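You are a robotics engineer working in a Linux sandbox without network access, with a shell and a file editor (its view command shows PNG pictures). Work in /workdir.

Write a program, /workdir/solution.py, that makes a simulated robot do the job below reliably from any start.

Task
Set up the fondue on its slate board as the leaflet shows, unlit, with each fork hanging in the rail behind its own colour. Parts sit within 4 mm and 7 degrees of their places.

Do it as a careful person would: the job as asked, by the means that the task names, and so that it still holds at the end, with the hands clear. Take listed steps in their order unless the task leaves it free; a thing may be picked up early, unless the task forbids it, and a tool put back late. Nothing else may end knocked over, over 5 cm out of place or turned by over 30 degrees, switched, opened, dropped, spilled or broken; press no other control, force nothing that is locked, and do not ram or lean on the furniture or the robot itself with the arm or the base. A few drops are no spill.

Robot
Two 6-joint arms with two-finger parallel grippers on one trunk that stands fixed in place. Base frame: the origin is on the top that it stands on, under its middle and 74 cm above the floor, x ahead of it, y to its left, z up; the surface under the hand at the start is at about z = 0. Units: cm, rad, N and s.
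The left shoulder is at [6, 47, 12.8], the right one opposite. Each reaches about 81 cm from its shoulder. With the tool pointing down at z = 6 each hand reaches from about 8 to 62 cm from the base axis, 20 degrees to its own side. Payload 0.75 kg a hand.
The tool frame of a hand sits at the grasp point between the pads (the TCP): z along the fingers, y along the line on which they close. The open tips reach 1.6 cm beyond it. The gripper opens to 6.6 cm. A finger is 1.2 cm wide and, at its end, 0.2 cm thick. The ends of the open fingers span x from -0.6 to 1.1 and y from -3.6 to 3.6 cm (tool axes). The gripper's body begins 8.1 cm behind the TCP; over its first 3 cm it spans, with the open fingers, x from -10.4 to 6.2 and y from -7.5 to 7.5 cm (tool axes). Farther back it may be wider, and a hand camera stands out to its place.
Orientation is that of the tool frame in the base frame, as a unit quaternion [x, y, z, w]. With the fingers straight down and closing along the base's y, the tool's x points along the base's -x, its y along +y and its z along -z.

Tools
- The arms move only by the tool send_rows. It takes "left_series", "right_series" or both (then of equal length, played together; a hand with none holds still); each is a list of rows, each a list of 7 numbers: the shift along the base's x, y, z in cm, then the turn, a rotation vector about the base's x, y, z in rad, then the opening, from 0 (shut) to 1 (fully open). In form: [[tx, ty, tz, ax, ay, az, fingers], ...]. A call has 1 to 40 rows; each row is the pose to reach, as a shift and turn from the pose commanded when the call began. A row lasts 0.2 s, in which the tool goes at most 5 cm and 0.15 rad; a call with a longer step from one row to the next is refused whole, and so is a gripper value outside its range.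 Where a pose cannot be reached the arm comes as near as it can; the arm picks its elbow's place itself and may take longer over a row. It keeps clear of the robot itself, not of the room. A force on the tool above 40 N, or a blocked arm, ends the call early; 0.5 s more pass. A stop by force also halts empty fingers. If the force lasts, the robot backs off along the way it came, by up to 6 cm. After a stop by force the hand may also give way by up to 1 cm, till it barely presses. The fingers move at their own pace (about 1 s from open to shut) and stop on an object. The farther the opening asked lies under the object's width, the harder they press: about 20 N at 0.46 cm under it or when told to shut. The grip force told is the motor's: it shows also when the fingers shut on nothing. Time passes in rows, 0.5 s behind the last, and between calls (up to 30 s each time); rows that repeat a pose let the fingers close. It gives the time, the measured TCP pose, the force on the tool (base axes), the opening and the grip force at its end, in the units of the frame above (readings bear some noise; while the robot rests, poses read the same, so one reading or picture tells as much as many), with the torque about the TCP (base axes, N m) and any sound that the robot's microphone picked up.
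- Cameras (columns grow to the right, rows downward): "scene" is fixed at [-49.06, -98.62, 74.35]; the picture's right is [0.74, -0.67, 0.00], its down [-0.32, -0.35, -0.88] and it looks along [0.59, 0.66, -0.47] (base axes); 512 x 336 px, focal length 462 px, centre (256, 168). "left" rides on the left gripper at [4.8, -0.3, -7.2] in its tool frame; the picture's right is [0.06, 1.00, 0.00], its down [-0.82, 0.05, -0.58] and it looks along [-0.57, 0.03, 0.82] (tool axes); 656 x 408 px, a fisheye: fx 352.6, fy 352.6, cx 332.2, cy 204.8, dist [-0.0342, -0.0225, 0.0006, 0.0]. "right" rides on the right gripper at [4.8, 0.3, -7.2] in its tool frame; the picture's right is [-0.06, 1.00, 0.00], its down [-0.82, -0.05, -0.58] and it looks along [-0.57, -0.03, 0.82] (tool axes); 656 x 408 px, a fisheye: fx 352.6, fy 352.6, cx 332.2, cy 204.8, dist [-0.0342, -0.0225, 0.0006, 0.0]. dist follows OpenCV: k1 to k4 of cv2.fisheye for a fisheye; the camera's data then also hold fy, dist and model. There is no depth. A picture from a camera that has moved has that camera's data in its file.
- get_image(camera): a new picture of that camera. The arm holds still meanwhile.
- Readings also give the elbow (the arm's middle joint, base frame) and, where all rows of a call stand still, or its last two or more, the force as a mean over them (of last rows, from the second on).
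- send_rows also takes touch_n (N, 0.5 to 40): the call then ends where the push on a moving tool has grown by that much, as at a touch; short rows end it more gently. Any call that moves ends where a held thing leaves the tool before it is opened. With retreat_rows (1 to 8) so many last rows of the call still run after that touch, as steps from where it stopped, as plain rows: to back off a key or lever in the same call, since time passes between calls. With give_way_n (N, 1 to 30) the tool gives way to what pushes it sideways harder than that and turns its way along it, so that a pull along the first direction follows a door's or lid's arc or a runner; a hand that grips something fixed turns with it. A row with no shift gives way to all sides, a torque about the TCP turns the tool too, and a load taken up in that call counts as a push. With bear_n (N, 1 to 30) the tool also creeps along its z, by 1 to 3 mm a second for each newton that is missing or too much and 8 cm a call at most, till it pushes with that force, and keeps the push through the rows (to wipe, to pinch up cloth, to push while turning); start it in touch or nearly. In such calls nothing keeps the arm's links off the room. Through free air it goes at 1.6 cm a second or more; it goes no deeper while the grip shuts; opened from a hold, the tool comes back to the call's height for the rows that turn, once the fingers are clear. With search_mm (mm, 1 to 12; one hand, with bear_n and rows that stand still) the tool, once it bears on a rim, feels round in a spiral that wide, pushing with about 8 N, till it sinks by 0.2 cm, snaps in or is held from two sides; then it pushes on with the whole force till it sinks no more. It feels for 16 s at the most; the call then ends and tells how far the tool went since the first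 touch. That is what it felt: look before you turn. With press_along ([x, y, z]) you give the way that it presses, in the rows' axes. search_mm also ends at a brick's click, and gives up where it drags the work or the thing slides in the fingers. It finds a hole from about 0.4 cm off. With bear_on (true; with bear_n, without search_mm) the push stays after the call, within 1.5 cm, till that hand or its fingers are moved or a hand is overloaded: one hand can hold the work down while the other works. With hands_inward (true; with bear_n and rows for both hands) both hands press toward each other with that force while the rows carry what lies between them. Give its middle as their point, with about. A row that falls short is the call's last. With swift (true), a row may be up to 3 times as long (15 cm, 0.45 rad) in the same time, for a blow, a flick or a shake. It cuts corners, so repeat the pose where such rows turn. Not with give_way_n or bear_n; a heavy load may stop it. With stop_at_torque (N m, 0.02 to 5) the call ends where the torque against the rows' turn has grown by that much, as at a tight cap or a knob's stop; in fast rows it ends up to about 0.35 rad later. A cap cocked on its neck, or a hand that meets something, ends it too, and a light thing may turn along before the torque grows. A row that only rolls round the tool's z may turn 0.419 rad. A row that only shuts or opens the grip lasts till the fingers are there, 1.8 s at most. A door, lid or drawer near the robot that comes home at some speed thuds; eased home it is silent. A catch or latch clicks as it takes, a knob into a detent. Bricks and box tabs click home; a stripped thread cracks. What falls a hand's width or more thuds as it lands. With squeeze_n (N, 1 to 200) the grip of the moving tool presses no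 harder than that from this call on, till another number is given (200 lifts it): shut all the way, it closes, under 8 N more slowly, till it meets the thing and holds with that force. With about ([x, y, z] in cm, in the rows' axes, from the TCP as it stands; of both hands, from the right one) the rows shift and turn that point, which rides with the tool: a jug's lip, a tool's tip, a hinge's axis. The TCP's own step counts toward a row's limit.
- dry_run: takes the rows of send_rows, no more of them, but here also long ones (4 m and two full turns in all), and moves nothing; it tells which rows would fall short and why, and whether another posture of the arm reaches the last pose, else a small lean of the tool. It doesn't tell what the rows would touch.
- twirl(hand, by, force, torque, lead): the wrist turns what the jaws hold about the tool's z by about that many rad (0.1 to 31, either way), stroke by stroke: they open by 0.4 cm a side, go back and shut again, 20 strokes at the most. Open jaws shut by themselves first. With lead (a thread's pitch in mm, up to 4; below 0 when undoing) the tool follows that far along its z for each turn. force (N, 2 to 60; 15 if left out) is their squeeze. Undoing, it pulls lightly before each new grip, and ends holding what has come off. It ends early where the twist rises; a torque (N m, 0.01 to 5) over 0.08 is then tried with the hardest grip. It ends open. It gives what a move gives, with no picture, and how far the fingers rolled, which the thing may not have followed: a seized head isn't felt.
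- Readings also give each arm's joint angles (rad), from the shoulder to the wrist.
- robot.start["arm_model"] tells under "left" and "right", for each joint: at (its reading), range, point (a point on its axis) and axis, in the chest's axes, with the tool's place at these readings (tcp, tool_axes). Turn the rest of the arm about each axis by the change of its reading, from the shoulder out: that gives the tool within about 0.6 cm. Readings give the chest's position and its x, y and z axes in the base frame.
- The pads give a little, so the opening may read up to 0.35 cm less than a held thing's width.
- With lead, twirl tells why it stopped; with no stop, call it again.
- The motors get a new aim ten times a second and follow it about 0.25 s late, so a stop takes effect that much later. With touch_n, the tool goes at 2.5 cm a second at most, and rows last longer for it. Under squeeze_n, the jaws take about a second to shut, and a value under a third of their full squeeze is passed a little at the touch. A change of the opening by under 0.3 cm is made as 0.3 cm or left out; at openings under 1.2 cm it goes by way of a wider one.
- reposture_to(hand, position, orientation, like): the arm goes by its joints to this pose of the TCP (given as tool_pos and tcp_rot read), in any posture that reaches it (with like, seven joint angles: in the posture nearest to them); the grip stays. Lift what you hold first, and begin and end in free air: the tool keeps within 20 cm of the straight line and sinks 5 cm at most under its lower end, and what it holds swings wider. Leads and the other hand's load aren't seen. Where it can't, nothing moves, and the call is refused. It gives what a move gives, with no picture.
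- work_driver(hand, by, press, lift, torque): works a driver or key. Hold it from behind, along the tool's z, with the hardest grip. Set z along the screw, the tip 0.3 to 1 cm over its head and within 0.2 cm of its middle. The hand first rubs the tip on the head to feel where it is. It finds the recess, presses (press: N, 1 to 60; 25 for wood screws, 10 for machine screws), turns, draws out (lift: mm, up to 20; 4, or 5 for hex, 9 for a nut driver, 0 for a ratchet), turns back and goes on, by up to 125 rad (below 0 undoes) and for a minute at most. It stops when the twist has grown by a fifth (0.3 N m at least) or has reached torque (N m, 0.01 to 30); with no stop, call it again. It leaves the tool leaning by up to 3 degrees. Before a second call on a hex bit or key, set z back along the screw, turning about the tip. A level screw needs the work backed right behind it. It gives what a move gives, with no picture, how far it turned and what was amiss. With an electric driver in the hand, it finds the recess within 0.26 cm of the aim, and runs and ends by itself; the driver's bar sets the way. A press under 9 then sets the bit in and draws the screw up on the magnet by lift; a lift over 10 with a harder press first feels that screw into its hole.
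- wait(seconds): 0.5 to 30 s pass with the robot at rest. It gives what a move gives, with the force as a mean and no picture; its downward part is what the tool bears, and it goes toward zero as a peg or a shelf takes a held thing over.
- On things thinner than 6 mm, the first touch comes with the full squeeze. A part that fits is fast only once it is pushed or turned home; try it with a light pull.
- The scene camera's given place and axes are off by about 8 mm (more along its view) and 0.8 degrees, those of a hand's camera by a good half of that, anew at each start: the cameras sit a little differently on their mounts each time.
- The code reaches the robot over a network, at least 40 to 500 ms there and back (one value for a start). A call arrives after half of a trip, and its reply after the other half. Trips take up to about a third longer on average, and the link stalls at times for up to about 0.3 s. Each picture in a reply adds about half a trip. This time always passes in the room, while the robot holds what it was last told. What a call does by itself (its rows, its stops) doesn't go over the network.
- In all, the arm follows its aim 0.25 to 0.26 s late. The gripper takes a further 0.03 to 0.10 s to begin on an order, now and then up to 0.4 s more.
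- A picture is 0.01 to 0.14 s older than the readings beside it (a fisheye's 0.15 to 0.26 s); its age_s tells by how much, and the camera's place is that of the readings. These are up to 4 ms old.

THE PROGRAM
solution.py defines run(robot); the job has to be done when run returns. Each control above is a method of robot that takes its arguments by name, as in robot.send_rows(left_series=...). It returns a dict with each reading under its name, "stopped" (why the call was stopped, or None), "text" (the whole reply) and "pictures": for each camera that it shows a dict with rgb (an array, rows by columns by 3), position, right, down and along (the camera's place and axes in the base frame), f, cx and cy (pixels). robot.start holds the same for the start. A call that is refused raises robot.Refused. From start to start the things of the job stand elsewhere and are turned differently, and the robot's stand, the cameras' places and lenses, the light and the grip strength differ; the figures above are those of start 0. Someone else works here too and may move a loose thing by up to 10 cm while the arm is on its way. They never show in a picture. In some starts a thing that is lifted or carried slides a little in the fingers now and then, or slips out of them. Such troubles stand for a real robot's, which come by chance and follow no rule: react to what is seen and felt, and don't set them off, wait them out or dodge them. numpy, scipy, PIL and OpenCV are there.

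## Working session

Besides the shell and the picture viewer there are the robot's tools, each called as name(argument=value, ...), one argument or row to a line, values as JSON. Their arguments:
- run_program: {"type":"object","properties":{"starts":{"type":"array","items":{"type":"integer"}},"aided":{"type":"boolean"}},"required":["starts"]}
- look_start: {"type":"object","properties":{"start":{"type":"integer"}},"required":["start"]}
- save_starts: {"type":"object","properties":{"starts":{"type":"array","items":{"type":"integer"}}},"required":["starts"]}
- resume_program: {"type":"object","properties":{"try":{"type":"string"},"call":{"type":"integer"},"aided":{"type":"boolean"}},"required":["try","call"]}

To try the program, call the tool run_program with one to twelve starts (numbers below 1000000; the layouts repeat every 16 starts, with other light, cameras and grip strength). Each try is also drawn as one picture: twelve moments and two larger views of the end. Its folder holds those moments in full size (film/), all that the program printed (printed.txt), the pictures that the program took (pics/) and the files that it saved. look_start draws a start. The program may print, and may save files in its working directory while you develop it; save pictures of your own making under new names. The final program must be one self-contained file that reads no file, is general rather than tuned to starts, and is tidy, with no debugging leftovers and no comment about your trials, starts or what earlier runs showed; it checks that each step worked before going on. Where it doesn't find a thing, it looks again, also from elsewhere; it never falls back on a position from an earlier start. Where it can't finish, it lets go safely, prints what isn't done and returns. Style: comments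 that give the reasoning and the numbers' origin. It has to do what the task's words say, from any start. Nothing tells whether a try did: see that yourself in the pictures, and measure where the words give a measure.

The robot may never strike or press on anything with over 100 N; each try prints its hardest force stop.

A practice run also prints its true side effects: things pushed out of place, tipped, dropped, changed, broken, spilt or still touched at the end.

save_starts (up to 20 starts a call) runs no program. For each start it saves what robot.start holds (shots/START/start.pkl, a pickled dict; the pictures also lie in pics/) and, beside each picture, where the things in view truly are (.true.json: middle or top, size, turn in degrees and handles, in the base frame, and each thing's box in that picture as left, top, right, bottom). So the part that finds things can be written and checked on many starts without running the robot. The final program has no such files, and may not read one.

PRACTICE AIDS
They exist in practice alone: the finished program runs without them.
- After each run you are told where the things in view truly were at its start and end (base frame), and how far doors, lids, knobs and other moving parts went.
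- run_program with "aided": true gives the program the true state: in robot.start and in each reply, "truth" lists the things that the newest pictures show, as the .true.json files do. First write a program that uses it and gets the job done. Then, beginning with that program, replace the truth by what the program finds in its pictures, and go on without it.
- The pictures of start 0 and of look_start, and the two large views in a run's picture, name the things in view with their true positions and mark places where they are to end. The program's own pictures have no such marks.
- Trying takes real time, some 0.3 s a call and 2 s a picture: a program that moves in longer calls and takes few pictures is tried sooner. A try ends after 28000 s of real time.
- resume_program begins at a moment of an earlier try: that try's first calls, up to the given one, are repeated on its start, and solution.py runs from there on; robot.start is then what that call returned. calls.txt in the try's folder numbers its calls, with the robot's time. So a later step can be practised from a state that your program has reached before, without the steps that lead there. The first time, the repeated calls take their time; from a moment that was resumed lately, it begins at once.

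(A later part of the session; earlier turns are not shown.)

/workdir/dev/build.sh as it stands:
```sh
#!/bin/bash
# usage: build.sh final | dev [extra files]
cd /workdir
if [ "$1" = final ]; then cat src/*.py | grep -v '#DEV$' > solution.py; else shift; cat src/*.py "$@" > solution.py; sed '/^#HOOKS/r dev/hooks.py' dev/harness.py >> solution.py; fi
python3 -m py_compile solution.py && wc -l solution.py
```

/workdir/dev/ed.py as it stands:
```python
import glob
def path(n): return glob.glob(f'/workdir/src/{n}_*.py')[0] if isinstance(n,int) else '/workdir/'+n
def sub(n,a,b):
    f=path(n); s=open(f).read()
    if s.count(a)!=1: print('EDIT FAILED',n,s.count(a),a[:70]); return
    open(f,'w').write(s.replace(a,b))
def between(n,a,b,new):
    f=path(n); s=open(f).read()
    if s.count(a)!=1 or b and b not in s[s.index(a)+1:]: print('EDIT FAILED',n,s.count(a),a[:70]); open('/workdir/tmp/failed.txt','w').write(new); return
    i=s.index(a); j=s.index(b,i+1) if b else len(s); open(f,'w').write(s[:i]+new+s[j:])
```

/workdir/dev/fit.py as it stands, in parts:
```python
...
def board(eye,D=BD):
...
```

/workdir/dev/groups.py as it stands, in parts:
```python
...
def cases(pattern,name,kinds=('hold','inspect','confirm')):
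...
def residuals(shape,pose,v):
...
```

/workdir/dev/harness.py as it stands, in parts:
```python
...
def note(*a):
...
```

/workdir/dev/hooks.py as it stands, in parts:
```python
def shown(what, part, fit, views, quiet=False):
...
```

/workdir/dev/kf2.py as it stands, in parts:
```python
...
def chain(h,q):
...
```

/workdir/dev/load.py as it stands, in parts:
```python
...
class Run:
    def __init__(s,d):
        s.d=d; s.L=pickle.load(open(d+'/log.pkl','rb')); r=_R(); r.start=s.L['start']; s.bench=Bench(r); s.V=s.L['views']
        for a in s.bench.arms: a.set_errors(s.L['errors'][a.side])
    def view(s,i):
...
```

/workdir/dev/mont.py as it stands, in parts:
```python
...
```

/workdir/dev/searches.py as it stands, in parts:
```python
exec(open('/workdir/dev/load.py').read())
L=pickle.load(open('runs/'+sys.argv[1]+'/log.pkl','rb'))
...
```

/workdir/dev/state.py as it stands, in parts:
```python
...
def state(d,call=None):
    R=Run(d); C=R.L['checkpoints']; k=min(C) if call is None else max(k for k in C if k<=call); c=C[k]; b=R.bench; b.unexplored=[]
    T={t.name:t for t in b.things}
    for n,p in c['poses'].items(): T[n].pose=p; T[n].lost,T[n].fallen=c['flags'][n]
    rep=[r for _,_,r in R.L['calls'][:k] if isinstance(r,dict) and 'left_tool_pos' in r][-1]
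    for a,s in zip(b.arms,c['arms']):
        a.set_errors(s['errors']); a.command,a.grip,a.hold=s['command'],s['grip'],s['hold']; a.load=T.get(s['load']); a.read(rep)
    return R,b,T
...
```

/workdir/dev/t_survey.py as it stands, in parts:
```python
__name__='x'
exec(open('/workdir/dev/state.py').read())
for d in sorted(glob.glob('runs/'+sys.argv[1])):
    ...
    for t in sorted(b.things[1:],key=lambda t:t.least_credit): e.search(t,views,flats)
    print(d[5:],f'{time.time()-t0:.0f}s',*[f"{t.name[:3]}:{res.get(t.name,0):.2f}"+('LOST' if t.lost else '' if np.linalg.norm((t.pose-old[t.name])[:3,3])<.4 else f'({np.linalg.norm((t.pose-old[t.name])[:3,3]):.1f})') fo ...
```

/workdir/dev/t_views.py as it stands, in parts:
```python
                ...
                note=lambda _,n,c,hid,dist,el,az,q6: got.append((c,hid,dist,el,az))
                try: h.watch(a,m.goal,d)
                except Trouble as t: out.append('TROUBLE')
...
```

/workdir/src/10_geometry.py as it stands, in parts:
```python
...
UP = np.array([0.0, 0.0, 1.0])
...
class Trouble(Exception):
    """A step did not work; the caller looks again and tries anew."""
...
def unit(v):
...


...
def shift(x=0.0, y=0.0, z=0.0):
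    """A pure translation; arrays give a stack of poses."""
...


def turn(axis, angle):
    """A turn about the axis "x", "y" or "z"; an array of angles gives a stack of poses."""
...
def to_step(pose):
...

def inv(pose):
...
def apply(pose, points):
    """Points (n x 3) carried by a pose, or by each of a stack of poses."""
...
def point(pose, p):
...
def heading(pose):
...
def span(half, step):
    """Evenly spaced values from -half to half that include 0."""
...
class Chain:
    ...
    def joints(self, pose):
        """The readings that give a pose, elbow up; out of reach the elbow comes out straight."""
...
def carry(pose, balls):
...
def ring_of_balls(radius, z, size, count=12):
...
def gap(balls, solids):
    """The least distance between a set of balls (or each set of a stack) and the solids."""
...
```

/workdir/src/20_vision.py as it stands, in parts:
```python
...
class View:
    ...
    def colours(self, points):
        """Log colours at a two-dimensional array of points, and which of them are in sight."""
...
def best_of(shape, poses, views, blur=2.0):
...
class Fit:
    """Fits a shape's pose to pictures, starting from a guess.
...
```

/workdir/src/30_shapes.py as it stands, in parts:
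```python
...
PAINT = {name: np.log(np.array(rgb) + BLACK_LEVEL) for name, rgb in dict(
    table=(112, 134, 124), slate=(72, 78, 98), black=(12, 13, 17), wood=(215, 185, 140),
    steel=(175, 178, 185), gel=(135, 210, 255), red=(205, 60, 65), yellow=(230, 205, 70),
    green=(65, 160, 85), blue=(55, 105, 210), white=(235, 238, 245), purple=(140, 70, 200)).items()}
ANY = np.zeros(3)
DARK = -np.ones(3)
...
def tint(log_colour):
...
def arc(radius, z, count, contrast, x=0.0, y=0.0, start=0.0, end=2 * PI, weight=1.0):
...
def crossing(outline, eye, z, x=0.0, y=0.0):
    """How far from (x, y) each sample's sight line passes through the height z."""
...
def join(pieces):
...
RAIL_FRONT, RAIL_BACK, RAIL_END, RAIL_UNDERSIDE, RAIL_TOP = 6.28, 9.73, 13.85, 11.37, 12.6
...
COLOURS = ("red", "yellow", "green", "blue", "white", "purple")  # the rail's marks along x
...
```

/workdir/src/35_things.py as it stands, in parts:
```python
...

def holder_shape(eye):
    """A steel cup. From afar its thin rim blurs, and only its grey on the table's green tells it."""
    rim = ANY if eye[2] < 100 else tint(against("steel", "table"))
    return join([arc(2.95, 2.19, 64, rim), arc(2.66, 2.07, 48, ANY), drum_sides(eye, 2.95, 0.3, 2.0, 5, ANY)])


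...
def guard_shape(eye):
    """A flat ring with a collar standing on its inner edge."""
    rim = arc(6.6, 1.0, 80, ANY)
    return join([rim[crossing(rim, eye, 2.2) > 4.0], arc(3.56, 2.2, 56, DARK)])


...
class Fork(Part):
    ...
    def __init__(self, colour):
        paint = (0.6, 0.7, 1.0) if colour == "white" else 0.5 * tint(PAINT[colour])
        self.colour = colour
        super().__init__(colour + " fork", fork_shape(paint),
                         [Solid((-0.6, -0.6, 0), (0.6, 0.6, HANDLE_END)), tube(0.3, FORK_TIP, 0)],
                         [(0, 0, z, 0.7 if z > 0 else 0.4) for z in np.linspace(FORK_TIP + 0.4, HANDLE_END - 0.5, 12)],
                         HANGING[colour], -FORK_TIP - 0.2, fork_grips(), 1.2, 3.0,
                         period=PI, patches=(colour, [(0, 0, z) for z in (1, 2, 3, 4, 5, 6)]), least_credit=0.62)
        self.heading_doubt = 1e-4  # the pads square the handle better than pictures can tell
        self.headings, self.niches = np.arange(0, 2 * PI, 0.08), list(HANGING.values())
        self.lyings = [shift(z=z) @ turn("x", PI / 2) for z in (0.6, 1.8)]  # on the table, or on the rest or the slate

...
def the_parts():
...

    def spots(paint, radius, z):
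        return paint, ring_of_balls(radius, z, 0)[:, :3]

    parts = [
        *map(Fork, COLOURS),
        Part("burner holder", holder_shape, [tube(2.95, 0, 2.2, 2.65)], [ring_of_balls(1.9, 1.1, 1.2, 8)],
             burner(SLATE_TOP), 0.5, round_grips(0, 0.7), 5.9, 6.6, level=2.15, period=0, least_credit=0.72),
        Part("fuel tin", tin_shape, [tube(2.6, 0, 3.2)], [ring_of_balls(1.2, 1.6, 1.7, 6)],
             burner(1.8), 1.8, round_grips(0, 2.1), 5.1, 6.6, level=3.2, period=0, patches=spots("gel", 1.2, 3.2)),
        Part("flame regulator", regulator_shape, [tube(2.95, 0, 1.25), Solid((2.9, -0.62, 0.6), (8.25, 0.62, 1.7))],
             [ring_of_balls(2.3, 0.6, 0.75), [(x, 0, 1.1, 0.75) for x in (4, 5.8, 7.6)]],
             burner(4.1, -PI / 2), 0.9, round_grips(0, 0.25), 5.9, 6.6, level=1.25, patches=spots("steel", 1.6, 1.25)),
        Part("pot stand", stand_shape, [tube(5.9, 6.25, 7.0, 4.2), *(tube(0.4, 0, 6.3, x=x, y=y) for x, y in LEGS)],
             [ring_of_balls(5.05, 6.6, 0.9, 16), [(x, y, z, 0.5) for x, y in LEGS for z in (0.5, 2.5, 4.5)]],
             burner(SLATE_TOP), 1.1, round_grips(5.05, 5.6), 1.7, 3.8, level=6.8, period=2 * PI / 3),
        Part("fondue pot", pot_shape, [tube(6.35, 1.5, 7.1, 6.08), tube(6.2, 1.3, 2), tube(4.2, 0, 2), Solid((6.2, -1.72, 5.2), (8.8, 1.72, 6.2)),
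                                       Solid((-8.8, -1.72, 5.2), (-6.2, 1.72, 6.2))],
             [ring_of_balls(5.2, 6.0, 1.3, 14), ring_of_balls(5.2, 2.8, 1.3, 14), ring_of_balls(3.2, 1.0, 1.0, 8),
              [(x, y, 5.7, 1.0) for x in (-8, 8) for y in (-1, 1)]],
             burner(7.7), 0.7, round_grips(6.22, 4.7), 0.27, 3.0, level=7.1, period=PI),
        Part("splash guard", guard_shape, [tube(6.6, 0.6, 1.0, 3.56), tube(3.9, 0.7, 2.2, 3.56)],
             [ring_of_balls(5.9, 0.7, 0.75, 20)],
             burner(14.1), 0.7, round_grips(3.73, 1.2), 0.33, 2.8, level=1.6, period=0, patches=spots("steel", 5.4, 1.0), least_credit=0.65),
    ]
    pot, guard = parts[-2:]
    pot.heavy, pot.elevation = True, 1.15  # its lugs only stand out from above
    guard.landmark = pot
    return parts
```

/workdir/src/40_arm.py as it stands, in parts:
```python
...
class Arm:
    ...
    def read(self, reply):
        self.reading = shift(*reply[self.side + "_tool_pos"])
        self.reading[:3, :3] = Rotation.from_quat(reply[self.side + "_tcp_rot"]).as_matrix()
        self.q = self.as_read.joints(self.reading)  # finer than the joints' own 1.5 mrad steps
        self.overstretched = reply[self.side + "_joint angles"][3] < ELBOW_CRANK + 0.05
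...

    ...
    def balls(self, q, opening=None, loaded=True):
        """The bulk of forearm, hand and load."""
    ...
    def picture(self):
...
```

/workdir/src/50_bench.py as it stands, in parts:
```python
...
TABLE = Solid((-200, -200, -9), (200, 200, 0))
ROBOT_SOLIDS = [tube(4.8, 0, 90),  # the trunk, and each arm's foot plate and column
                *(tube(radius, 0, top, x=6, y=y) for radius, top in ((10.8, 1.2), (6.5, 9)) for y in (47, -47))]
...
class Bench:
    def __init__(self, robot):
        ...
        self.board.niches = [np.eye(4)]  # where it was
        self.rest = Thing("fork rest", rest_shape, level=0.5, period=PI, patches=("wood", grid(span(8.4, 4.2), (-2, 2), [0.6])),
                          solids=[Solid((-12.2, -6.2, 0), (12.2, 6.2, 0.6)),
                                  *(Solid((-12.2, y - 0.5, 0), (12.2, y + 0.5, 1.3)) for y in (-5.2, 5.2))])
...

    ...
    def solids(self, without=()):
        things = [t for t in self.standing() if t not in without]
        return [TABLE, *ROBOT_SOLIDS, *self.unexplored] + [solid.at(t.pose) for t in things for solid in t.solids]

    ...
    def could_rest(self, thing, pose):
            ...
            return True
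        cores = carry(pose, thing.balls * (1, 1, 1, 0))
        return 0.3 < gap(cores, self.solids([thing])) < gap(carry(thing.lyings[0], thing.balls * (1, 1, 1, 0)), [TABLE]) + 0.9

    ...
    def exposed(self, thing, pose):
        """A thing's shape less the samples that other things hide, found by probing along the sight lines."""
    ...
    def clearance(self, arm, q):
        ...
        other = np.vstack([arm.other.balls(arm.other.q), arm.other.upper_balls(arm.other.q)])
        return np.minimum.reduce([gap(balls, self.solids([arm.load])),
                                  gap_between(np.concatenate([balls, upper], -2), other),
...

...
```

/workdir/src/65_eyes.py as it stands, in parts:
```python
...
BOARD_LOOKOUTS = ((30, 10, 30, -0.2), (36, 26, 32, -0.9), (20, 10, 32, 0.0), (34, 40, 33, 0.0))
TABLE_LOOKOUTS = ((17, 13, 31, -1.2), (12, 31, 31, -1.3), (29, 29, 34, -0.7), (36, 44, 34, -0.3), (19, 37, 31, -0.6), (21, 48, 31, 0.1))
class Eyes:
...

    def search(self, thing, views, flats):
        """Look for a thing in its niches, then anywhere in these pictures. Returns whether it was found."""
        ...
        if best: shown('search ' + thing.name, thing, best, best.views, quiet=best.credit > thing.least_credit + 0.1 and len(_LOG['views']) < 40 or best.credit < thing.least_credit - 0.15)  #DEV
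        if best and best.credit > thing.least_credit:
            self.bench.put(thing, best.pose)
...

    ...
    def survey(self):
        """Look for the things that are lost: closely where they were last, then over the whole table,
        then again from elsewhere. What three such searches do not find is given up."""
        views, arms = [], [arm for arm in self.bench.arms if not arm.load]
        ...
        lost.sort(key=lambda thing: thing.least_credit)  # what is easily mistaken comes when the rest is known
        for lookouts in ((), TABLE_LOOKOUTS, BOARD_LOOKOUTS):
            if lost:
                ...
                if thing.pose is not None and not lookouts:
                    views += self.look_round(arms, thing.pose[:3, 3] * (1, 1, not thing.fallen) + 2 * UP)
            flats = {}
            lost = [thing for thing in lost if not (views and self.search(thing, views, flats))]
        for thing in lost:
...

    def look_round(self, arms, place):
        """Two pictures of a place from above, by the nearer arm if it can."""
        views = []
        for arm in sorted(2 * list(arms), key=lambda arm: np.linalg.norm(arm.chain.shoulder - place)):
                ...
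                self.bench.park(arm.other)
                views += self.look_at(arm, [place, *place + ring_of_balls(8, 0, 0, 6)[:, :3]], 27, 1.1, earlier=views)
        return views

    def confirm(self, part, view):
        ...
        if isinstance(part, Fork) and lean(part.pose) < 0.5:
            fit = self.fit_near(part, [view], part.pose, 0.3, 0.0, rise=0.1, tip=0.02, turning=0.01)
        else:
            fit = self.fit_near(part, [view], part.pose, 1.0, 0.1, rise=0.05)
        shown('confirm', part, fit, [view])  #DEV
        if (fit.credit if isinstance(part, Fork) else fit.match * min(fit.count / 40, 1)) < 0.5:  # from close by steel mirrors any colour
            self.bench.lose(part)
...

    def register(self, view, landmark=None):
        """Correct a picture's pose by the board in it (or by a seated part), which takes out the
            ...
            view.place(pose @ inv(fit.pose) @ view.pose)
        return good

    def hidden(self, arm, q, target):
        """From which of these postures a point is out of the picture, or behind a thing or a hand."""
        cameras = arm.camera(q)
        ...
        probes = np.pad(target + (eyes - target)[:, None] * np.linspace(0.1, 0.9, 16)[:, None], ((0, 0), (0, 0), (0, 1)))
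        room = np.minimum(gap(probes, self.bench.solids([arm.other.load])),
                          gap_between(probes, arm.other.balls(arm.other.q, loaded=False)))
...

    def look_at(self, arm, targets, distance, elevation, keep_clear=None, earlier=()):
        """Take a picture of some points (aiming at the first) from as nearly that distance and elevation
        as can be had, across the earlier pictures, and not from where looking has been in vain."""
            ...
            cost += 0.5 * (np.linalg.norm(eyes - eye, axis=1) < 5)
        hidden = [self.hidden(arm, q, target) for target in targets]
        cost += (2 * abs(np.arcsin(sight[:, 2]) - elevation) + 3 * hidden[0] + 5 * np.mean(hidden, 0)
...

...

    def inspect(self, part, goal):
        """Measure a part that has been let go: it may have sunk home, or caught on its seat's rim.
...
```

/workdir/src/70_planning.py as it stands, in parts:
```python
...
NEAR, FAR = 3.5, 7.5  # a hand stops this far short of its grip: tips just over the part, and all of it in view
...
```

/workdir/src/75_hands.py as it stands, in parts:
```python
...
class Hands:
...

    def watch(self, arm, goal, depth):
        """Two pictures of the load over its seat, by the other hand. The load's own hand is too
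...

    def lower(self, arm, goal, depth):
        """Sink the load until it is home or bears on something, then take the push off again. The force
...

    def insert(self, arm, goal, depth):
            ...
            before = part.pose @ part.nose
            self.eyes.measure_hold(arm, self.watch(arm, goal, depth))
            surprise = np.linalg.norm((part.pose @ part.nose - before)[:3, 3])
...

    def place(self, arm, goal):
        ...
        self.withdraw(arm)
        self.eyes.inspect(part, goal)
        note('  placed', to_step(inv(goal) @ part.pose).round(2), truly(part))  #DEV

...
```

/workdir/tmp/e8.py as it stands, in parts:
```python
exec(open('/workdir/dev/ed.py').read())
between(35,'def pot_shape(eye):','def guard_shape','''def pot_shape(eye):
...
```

View /workdir/tmp/a.png

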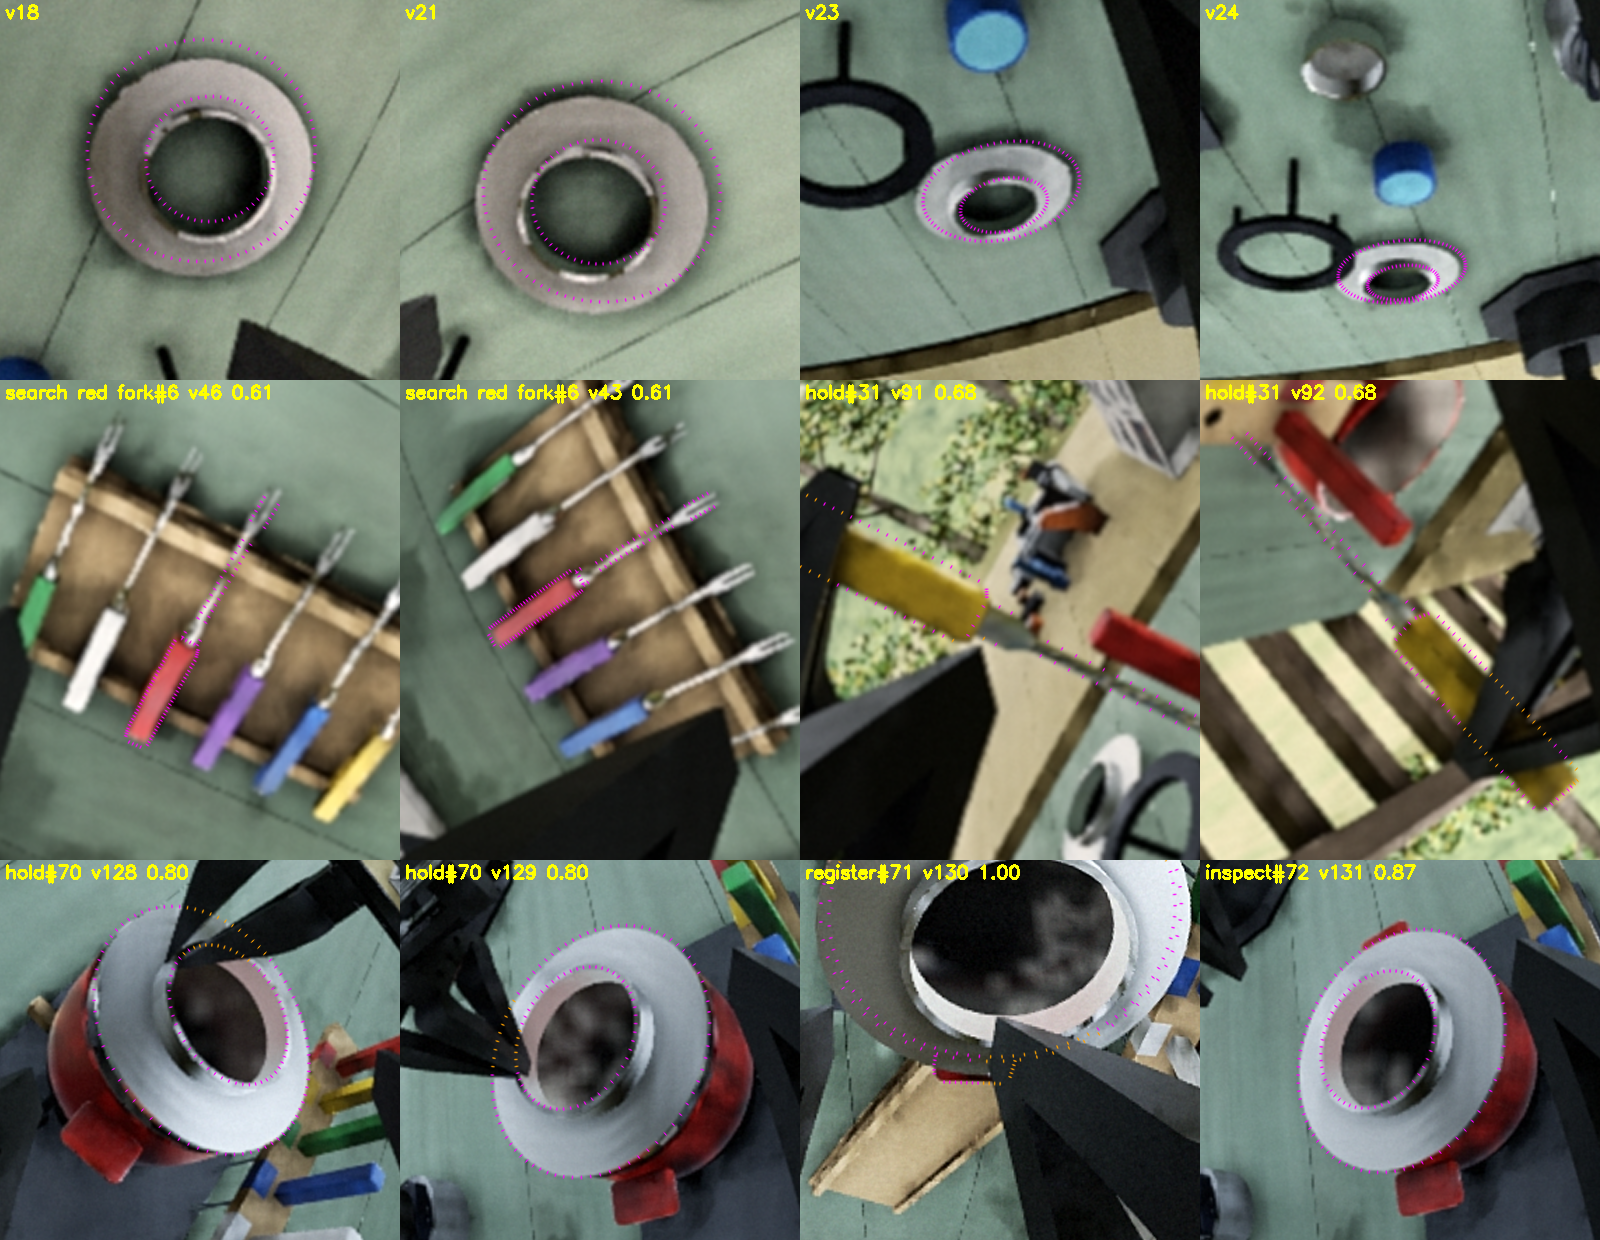

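```bash
cd /workdir; export OMP_NUM_THREADS=1; cat > tmp/t3.py <<'E'
__name__='x'
exec(open('/workdir/dev/state.py').read())
W=np.array([(x,9.0,RAIL_TOP) for x in span(12,4)])
f2=lambda t:'%+.0f%+.0f'%(100*(t[0]-t[1]),100*(t[2]-t[1]))
for d in sorted(glob.glob('runs/01[569]*')+glob.glob('runs/020_start20')):
    R,b,T=state(d); k=min(R.L['checkpoints']); out=[]
    for side in('left','right'):
        V=[R.view(i) for i,v in enumerate(R.V[:30]) if v['side']==side]
        def col(P,V):
            f=[v.colours(P[None]) for v in V]; c=np.vstack([c[s] for c,s in f]); return np.median(tint(c),0) if len(c) else np.zeros(3)
        wood=col(apply(R.L['board'],W),V[:8]); cast=wood-tint(PAINT['wood'])
        out.append(f"cast {f2(cast)} mark {f2(col(apply(R.L['board'],[(6,6.9,12.6),(5.5,6.9,12.6)]),V[:8]))}")
        if side=='right': out+=[c[0]+f2(col(apply(T[c+' fork'].pose,T[c+' fork'].patches[1]),V[8:])) for c in COLOURS]
    print(d[9:],*out)
print({c:f2(tint(PAINT[c])) for c in PAINT})
E
python3 tmp/t3.py & cat > tmp/t4.py <<'E'
exec(open('/workdir/dev/groups.py').read().split("if __name__")[0])
A=[]
for c in cases('0[12][5690]*','fondue pot',('hold','inspect')) if 0 else cases('01[69]*','fondue pot',('hold','inspect'))+cases('020*','fondue pot',('hold','inspect')):
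    shape=c['bench'].exposed(c['thing'],c['pose']); top=lambda e:(lambda o:o[o[:,2]>2])(shape(e))
    if len(c['views'])<2: continue
    f=Fit(top,c['pose'],c['views'],(.03,.03,.08,.2,.2,.2))
    for v in c['views']:
        r=residuals(shape,f.pose,v); r=r[(r[:,2]<2)&(r[:,12]>.4)]; e=point(inv(f.pose),v.eye)
        for x in r:
            n=unit(np.cross(x[3:6],e-x[:3])); A.append((np.arcsin(-n[2]),x[11]))
A=np.array(A)
for lo in np.arange(0,1.3,.15): m=(A[:,0]>lo)&(A[:,0]<lo+.15); print(round(lo+.07,2),m.sum(),np.percentile(A[m,1],[25,50,75]) if m.any() else '')
E
python3 tmp/t4.py > tmp/o4; wait; cat tmp/o4
```

```text
start1 cast -5+5 mark -2+1 cast -4+5 mark -2+1 r+100-0 y+9-82 g-76-49 b-42+53 w-0+0 p+33+70
start13 cast -10+11 mark -4+3 cast -7+8 mark -2+2 r+98+2 y+8-87 g-71-41 b-52+59 w-2+1 p+37+77
start2 cast -10+11 mark -5+4 cast -8+11 mark -3+4 r+99+4 y+8-90 g-74-42 b-54+63 w-3+3 p+37+80
start3 cast -8+6 mark -3+2 cast -11+7 mark -6+3 r+68+5 y+2-64 g-68-38 b-44+48 w-6+2 p+23+64
start4 cast -6+7 mark -3+3 cast -8+6 mark -4+3 r+74+1 y+9-59 g-61-36 b-34+46 w-4+2 p+28+66
start5 cast -10+7 mark -5+2 cast -5+4 mark -0-0 r+82+2 y+11-73 g-55-36 b-33+48 w-1-0 p+28+58
start6 cast -6+4 mark -1+0 cast -7+5 mark -3+1 r+94-2 y+8-91 g-74-46 b-54+59 w-2+1 p+38+76
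start7 cast -36+19 mark -14-2 cast -30+16 mark -16-9 r+88+0 y+8-73 g-69-46 b-40+47 w-1+1 p+35+69
start8 cast -7+9 mark -1+1 cast -9+13 mark -2+3 r+96+2 y+8-71 g-75-46 b-39+53 w-3+3 p+34+75
start9 cast -4+4 mark -1+1 cast -10+7 mark -7+5 r+103-0 y+5-66 g-83-47 b-50+59 w-6+4 p+36+80
0.07 275 [-0.13 -0.05  0.02]
0.22 164 [-0.11 -0.04  0.03]
0.37 154 [-0.07  0.    0.09]
0.52 187 [-0.06 -0.01  0.03]
0.67 187 [-0.05 -0.01  0.04]
0.82 39 [0.04 0.1  0.17]
0.97 64 [0.05 0.16 0.24]
1.12 14 [-0.07  0.04  0.3 ]
1.27 0 Traceback (most recent call last):
  File "/workdir/tmp/t3.py", line 13, in <module>
    if side=='right': out+=[c[0]+f2(col(apply(T[c+' fork'].pose,T[c+' fork'].patches[1]),V[8:])) for c in COLOURS]
                                        ~~~~~^^^^^^^^^^^^^^^^^^^^^^^^^^^^^^^^^^^^^^^^^^^
  File "<string>", line 83, in apply
TypeError: 'NoneType' object is not subscriptable
```

```bash
cd /workdir; export OMP_NUM_THREADS=1; cat > dev/track.py <<'E'
exec(open('/workdir/dev/load.py').read())
# track.py RUN side name lo hi : truth of the nearest such part to that hand
L=pickle.load(open('runs/'+sys.argv[1]+'/log.pkl','rb')); side=sys.argv[2]; last=None
for i,(n,kw,r) in enumerate(L['calls']):
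    if int(sys.argv[4])<=i+1<=int(sys.argv[5]) and isinstance(r,dict) and side+'_tool_pos' in r:
        P=[t for t in r.get('truth') or [] if sys.argv[3] in t['name'] and 'rest' not in t['name']]
        if not P: continue
        t=min(P,key=lambda t:np.linalg.norm(np.subtract(t['centre'],r[side+'_tool_pos'])))
        s=f"{t['yaw']} {t.get('size')} w{r[side+'_grip_width']:.2f}"
        if s!=last: print(i+1,t['centre'],s)
        last=s
E
python3 dev/track.py 020_start16 left fork 450 527 | head -40; grep -h "placed.*11.3\]" runs/01[569]*/notes.txt runs/020*/notes.txt | grep " 8\.[0-9]*, 11.3" | awk '{print $NF}' | sort -n | uniq -c | xargs
```

```text
451 [49.5, 13.8, 11.3] -89.0 [1.2, 1.2, 17.0] w6.57
453 [49.5, 13.8, 11.3] -89.0 [1.2, 1.2, 17.0] w2.96
456 [49.7, 1.7, 11.3] -88.0 [1.2, 1.2, 17.0] w2.96
468 [49.7, 1.8, 11.3] -85.0 [1.2, 1.2, 17.0] w1.03
470 [49.6, 1.6, 14.1] -84.0 [1.2, 1.2, 17.0] w1.03
481 [49.3, 9.6, 22.3] -84.0 [1.2, 1.2, 17.0] w0.99
485 [49.3, 9.6, 22.3] -83.0 [1.2, 1.2, 17.0] w0.99
499 [49.5, 9.6, 20.6] -82.0 [1.2, 1.2, 17.0] w0.99
500 [49.5, 9.6, 20.4] -83.0 [1.2, 1.2, 17.0] w0.99
503 [49.5, 9.7, 19.4] -82.0 [1.2, 1.2, 17.0] w0.99
509 [49.4, 9.8, 14.7] -83.0 [1.2, 1.2, 17.0] w0.99
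511 [49.5, 9.7, 12.9] -82.0 [1.2, 1.2, 17.0] w0.99
517 [49.6, 9.7, 11.3] -82.0 [1.2, 1.2, 17.0] w3.00
527 [49.5, 13.8, 11.3] -89.0 [1.2, 1.2, 17.0] w3.00
7 -180 1 -179 2 -178 1 -6 2 -4 3 -3 14 -2 14 -1 56 0 24 1 20 2 2 3 2 4 2 7 1 73 1 177 1 178 3 179
```

```bash
cd /workdir; export OMP_NUM_THREADS=1; cat > tmp/e9.py <<'E'
exec(open('/workdir/dev/ed.py').read())
sub(35,'level=1.25, patches=spots("steel", 1.6, 1.25))','level=1.25, least_credit=0.65)')
sub(35,'period=0, patches=spots("steel", 5.4, 1.0), least_credit=0.65)','period=0, least_credit=0.65)')
sub(35,'''    def spots(paint, radius, z):
        return paint, ring_of_balls(radius, z, 0)[:, :3]

''','')
sub(35,'patches=spots("gel", 1.2, 3.2))','patches=("gel", ring_of_balls(1.2, 3.2, 0)[:, :3]))')
sub(35,'least_credit=0.62)','least_credit=0.52)')
sub(35,'''    return join([rim[crossing(rim, eye, 2.2) > 4.0], arc(3.56, 2.2, 56, DARK)])''','''    mouth = arc(3.56, 2.2, 56, DARK)
    mouth[crossing(mouth, eye, 0.7) > 3.8, 6:9] = ANY  # there the collar's bright inside shows
    return join([rim[crossing(rim, eye, 2.2) > 4.0], mouth])''')
sub(65,'''rise=0.1, tip=0.02, turning=0.01)
''','''rise=0.1, tip=0.02, turning=0.01)
            # A handle's width tells its distance less well than the place of its hole does.
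            was, now = (point(pose, 3 * UP) - view.eye for pose in (part.pose, fit.pose))
            fit.pose = shift(*unit(now) * np.linalg.norm(was) - now) @ fit.pose
''')
between(65,'    def inspect(',None,'''    def inspect(self, part, goal, views):
        """Measure a part that has been let go, and return whether it is home; it may have caught on its
        seat's rim. Depth is told poorly, so it counts as home if that explains the pictures about as well."""
        shape = self.bench.exposed(part, part.pose)
        start = best_of(shape, shift(z=np.linspace(0, (goal - part.pose)[2, 3], 5)) @ part.pose, views)
        free = Fit(shape, start, views, (0.03, 0.03, part.heading_doubt, 0.2, 0.2, 0.2))
        home = Fit(shape, goal @ turn("z", heading(inv(goal) @ free.pose)), views, (0.003, 0.003, part.heading_doubt, 0.08, 0.08, 0.01))
        fit = home if home.match > free.match - 0.06 else free
        note('    free', free.match, to_step(inv(goal) @ free.pose).round(2), 'home', home.match, len(views))  #DEV
        shown('inspect', part, fit, views)  #DEV
        part.pose, part.lost = fit.pose, fit.match < 0.45
        return fit is home and not part.lost


''')
between(75,'    def watch(','    def lower(','''    def watch(self, arm, part, goal):
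        """Two pictures of a part at its seat, by the other hand. The hand that has brought it is too
        near to see enough of it, or of the board."""
        eyes = self.eyes
        bulk = np.vstack([arm.balls(arm.chain.joints(goal @ inv(arm.hold) @ shift(z=-back)), part.opening) for back in (0, NEAR)])
        if isinstance(part, Fork):
            distance, targets = 17, [*apply(goal, [2 * UP, 0.3 * UP, *ring_of_balls(2.5, 0.3, 0, 3)[:, :3]]),
                                     *apply(part.pose, np.outer((-5, 0, 6), UP))]
        else:
            radius = np.hypot(*part.balls[0, :2]) + 2
            distance, targets = 16 + radius, apply(part.pose, [part.level * UP, *ring_of_balls(radius, part.level - 1.2, 0, 8)[:, :3]])
        views = []
        for taken in range(4):
            if len(views) < 2 and (views or taken < 2):
                for view in eyes.look_at(arm.other, part, targets, distance, part.elevation, bulk, views):
                    # In the end only the board counts, but on the way in a part has to meet its true seat.
                    good = eyes.register(view)
                    if part.landmark and (arm.load or not good):
                        good = eyes.register(view, part.landmark)
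                    views += [view] * good
        if not views:
            self.bench.board.lost = True
            raise Trouble("the board is not where it was")
        if len(views) < 2:
            raise Trouble(f"there is no clear view of the {part.name}")
        return views

''')
sub(75,'self.watch(arm, goal, depth))','self.watch(arm, part, goal))')
sub(75,'''        self.eyes.inspect(part, goal)
''','''        part.lost = True  # until it has been seen
        views = [hand.picture() for hand in bench.arms]
        if not self.eyes.inspect(part, goal, [view for view in views if depth and self.eyes.register(view)] or views) and depth:
            self.eyes.inspect(part, goal, self.watch(arm, part, goal))
        self.eyes.used.clear()
''')
sub(65,'        return good\n','        return bool(good)\n')
sub(65,'def hidden(self, arm, q, target):','def hidden(self, arm, q, thing, target):')
sub(65,'a point is out of the picture, or behind a thing or a hand','a point on a thing is out of the picture, or behind something else')
sub(65,'self.bench.solids([arm.other.load])),','self.bench.solids([thing])),')
sub(65,'def look_at(self, arm, targets,','def look_at(self, arm, thing, targets,')
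sub(65,'of some points (aiming at the first)','of some points at a thing (aiming at the first)')
sub(65,'self.hidden(arm, q, target)','self.hidden(arm, q, thing, target)')
sub(65,'self.look_round(arms, thing.pose[:3, 3] * (1, 1, not thing.fallen) + 2 * UP)','self.look_round(arms, thing)')
sub(65,'''    def look_round(self, arms, place):
        """Two pictures of a place from above, by the nearer arm if it can."""
        views = []''','''    def look_round(self, arms, thing):
        """Two pictures from above of where a thing was last, or has fallen; by the nearer arm if it can."""
        views, place = [], thing.pose[:3, 3] * (1, 1, not thing.fallen) + 2 * UP''')
sub(65,'self.look_at(arm, [place,','self.look_at(arm, thing, [place,')
E
python3 tmp/e9.py; dev/build.sh dev; sed -i "s/'' if np.linalg.norm((t.pose-old/'NEW' if old[t.name] is None else '' if np.linalg.norm((t.pose-old/; s/f\"{t.name\[:3\]}:{res.get(t.name,0):.2f}\"/f\"{t.name[:2]}{100*res.get(t.name,0):.0f}\"/" dev/t_survey.py; python3 dev/t_survey.py "01[56]*" > tmp/o1 & python3 dev/t_survey.py "019*"; python3 dev/t_survey.py "020*"; wait; cat tmp/o1
```

```text
2028 solution.py
019_start10 16s fo68 le94 re85NEW ye88NEW gr86NEW bl95NEW wh89NEW pu98NEW bu92NEW fu92NEW fl90NEW po98NEW fo90NEW sp100NEW
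019_start11 15s fo74 le78 re91NEW ye79NEW gr89NEW bl93NEW wh91NEW pu94NEW bu94NEW fu95NEW fl87NEW po96NEW fo89NEW sp95NEW
019_start12 16s fo62 le94 re83NEW ye75NEW gr92NEW bl90NEW wh94NEW pu84NEW bu93NEW fu90NEW fl92NEW po98NEW fo86NEW sp97NEW
019_start14 15s fo70 le93 re85NEW ye88NEW gr90NEW bl89NEW wh94NEW pu89NEW bu97NEW fu99NEW fl94NEW po99NEW fo92NEW sp98NEW
019_start15 15s fo77 le95 re88NEW ye88NEW gr91NEW bl93NEW wh94NEW pu88NEW bu95NEW fu98NEW fl99NEW po95NEW fo88NEW sp98NEW
019_start16 17s fo58 le82 re67NEW ye86NEW gr80NEW bl90NEW wh92NEW pu86NEW bu88NEW fu94NEW fl90NEW po92NEW fo83NEW sp100NEW
020_start11 17s fo68 le75 re80NEW ye73NEW gr89NEW bl96NEW wh89NEW pu95NEW bu95NEW fu96NEW fl88NEW po98NEW fo90NEW sp97NEW
020_start14 16s fo68 le93 re88NEW ye90NEW gr89NEW bl96NEW wh97NEW pu88NEW bu94NEW fu98NEW fl91NEW po97NEW fo89NEW sp97NEW
020_start16 16s fo65 le83 re72NEW ye86NEW gr85NEW bl92NEW wh92NEW pu86NEW bu91NEW fu98NEW fl89NEW po91NEW fo84NEW sp100NEW
020_start20 16s fo71 le90 re80NEW ye77NEW gr90NEW bl89NEW wh86NEW pu85NEW bu96NEW fu100NEW fl92NEW po97NEW fo81NEW sp98NEW
015_start1 15s fo68 le91 re73 ye79 gr82 bl92 wh92 pu81 bu91 fu93 fl87 po97 fo91 sp99
015_start13 15s fo75 le99 re83 ye86 gr90 bl95 wh93 pu98 bu95 fu99 fl90 po97 fo85 sp97
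015_start2 14s fo75 le96 re84 ye89 gr90 bl91 wh92 pu90 bu96 fu98 fl98 po98 fo91 sp99
015_start3 15s fo66 le76 re81 ye83 gr78 bl95 wh95 pu92 bu97 fu98 fl90 po97 fo87 sp100
016_start4 14s fo62 le90 re80(1.3) ye62(1.3) gr86 bl82 wh95 pu82 bu91 fu97 fl84 po95 fo85 sp92
016_start5 16s fo62 le79 re77 ye68(1.5) gr81 bl79(1.4) wh96 pu83 bu89 fu95 fl91 po96 fo91 sp100
016_start6 15s fo67 le93 re84 ye80 gr92 bl95 wh93 pu91 bu94 fu97 fl93 po97 fo88 sp97
016_start7 15s fo67 le97 re85 ye82 gr83 bl85 wh91 pu92 bu89 fu97 fl95 po97 fo90 sp97
016_start8 15s fo70 le97 re81 ye84 gr85 bl92 wh97 pu85 bu93 fu100 fl94 po97 fo84 sp98
016_start9 17s fo78 le78 re94 ye82 gr84 bl91 wh94 pu94 bu95 fu98 fl93 po95 fo77 sp98
```

```bash
cd /workdir; export OMP_NUM_THREADS=1; cat > tmp/e10.py <<'E'
exec(open('/workdir/dev/ed.py').read())
sub(50,'return [TABLE, *ROBOT_SOLIDS, *self.unexplored] + [','return [TABLE, *ROBOT_SOLIDS] + [')
sub(50,'gap(balls, self.solids([arm.load])),','gap(balls, self.solids([arm.load]) + self.unexplored),')
between(50,'''        cores = carry(pose, thing.balls''','    def holder','''        cores = thing.balls * (1, 1, 1, 0)
        room, usual = gap(carry(pose, cores), self.solids([thing])), gap(carry(thing.lyings[0], cores), [TABLE])
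        return room > 0.3 and (room < usual + 0.9 or self.rest.lost)

''')
sub(50,'''[0.6])),
''','''[0.6])), least_credit=0.45,
''')
sub(65,'def search(self, thing, views, flats):','def search(self, thing, views, flats, strictness=0.0):')
sub(65,'        if best and best.credit > thing.least_credit:','        if best and best.credit > min(thing.least_credit + strictness, 0.8):')
sub(65,'for lookouts in ((), TABLE_LOOKOUTS, BOARD_LOOKOUTS):','for lookouts, strictness in (((), 0.18), (TABLE_LOOKOUTS, 0.09), (BOARD_LOOKOUTS, 0.0)):')
sub(65,'self.search(thing, views, flats))','self.search(thing, views, flats, strictness))')
sub(65,'''then again from elsewhere. What three''','''then again from elsewhere. A poor match counts only when there is no better. What three''')
E
python3 tmp/e10.py; dev/build.sh dev; sed -i 's/h.watch(a,m.goal,d)/h.watch(a,p,m.goal)/' dev/t_views.py; python3 dev/t_views.py "(5,)"
```

```text
2029 solution.py
5 25s red:21e5/21e5x60 red:21e5/27e5x45 yel:21e5/21e5x45 yel:21e5/21e5h6x30 gre:21e5/34e5x60 blu:21e5/34e5x60 whi:21e5/34e5x75 pur:27e5/34e5x60 hol:32e7h8/25e4h12x30 tin:24e7h1/24e4h3x45 reg:25e7h8/32e7h1x45 sta:23e7h8/23e7h13x45 pot:23e11h2/23e8h2x45 gua:24e7/24e7h5x60
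```

```bash
cd /workdir && ls && wc -l src/*.py solution.py && ls runs | tail -20
```

```text
__pycache__
dev
pics
runs
shots
solution.py
src
start0
tab.py
tmp
   227 src/10_geometry.py
   252 src/20_vision.py
   165 src/30_shapes.py
   196 src/35_things.py
   233 src/40_arm.py
   155 src/50_bench.py
   114 src/60_calibration.py
   237 src/65_eyes.py
   118 src/70_planning.py
   168 src/75_hands.py
    88 src/80_job.py
  2029 solution.py
  3982 total
015_start2
015_start3
016_start4
016_start5
016_start6
016_start7
016_start8
016_start9
017_start9
018_start9
019_start10
019_start11
019_start12
019_start14
019_start15
019_start16
020_start11
020_start14
020_start16
020_start20
```

```bash
cd /workdir && cat src/80_job.py
```

```text
# ---------------------------------------------------------------------------------------------
# The job
# ---------------------------------------------------------------------------------------------

class Job:
    def __init__(self, robot):
        self.bench = Bench(robot)
        self.eyes = Eyes(self.bench)
        self.hands = Hands(self.bench, self.eyes)
        self.forks = [part for part in self.bench.parts if isinstance(part, Fork)]
        self.stack = [part for part in self.bench.parts if not isinstance(part, Fork)]

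    def seated(self, part):
        """The task allows 4 mm and 7 degrees; a quarter of that is kept back for the error of measuring."""
        if part.lost or self.bench.holder(part):
            return False
        error = inv(self.bench.board.pose @ part.seat) @ part.pose
        turned = abs(wrap(heading(error), part.period)) if part.period else 0.0
        return np.linalg.norm(error[:2, 3]) < 0.3 and abs(error[2, 3]) < 0.35 and max(lean(error), turned) < 0.09

    def attempt(self, step, *args):
        """Do a step and return whether it worked. If not, get the hands into the free."""
        try:
            step(*args)
            return True
        except Trouble as trouble:
            print(f"Setback: {trouble}.")
            note('TROUBLE', trouble)  #DEV
        if step != self.hands.withdraw:
            for arm in self.bench.arms:
                self.attempt(self.hands.withdraw, arm)
        return False

    def advance(self, part):
        """One move of a part toward its seat. What will not go in as it is held is left somewhere and gripped anew."""
        bench = self.bench
        checkpoint(bench)  #DEV
        self.eyes.survey()
        for thing in (bench.board, part):
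            if thing.lost:
                raise Trouble(f"the {thing.name} is nowhere in sight")
        arm = bench.holder(part)
        if arm:
            self.hands.place(arm, destination(bench, arm, seat_too=part.failures % 2 == 1))
        elif not self.seated(part):
            move = plan(bench, part)
            note('MOVE', part.name, move.arm.side, move.cost, 'tilt', 180 - np.degrees(lean(move.grip)), move.roll, (inv(bench.board.pose) @ move.goal)[:3, 3])  #DEV
            self.hands.pick(part, move)
            self.hands.place(move.arm, move.goal)

    def install(self, part):
        for _ in range(8):
            if self.seated(part):
                break
            part.failures += not self.attempt(self.advance, part)
        arm = self.bench.holder(part)
        if arm and not self.attempt(lambda: self.hands.place(arm, destination(self.bench, arm, seat_too=False))):
            self.attempt(self.hands.give_up, arm)
        return self.seated(part)

    def prepare(self):
        for step in (self.eyes.calibrate, self.eyes.survey):
            if not any(self.attempt(step) for _ in range(3)):
                return False
        self.bench.unexplored = []
        return True

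    def set_up(self):
        """The forks go in from the far end of the rail on, so that none is in the way of the next.
        Each part of the stack needs the one below."""
        right_shoulder = self.bench.arms[1].chain.shoulder
        self.forks.sort(key=lambda fork: -np.linalg.norm(point(self.bench.board.pose, fork.seat[:3, 3]) - right_shoulder))
        for fork in 2 * self.forks:
            self.install(fork)
        all(self.install(part) for part in self.stack)

    def finish(self):
        for arm in 2 * self.bench.arms:
            self.attempt(self.bench.park, arm)
        missing = [part.name for part in self.bench.parts if not self.seated(part)]
        print("Not in place: " + ", ".join(missing) + "." if missing else "The fondue is set up.")


def run(robot):
    job = Job(robot)
    if job.prepare():
        job.set_up()
    job.finish()
```

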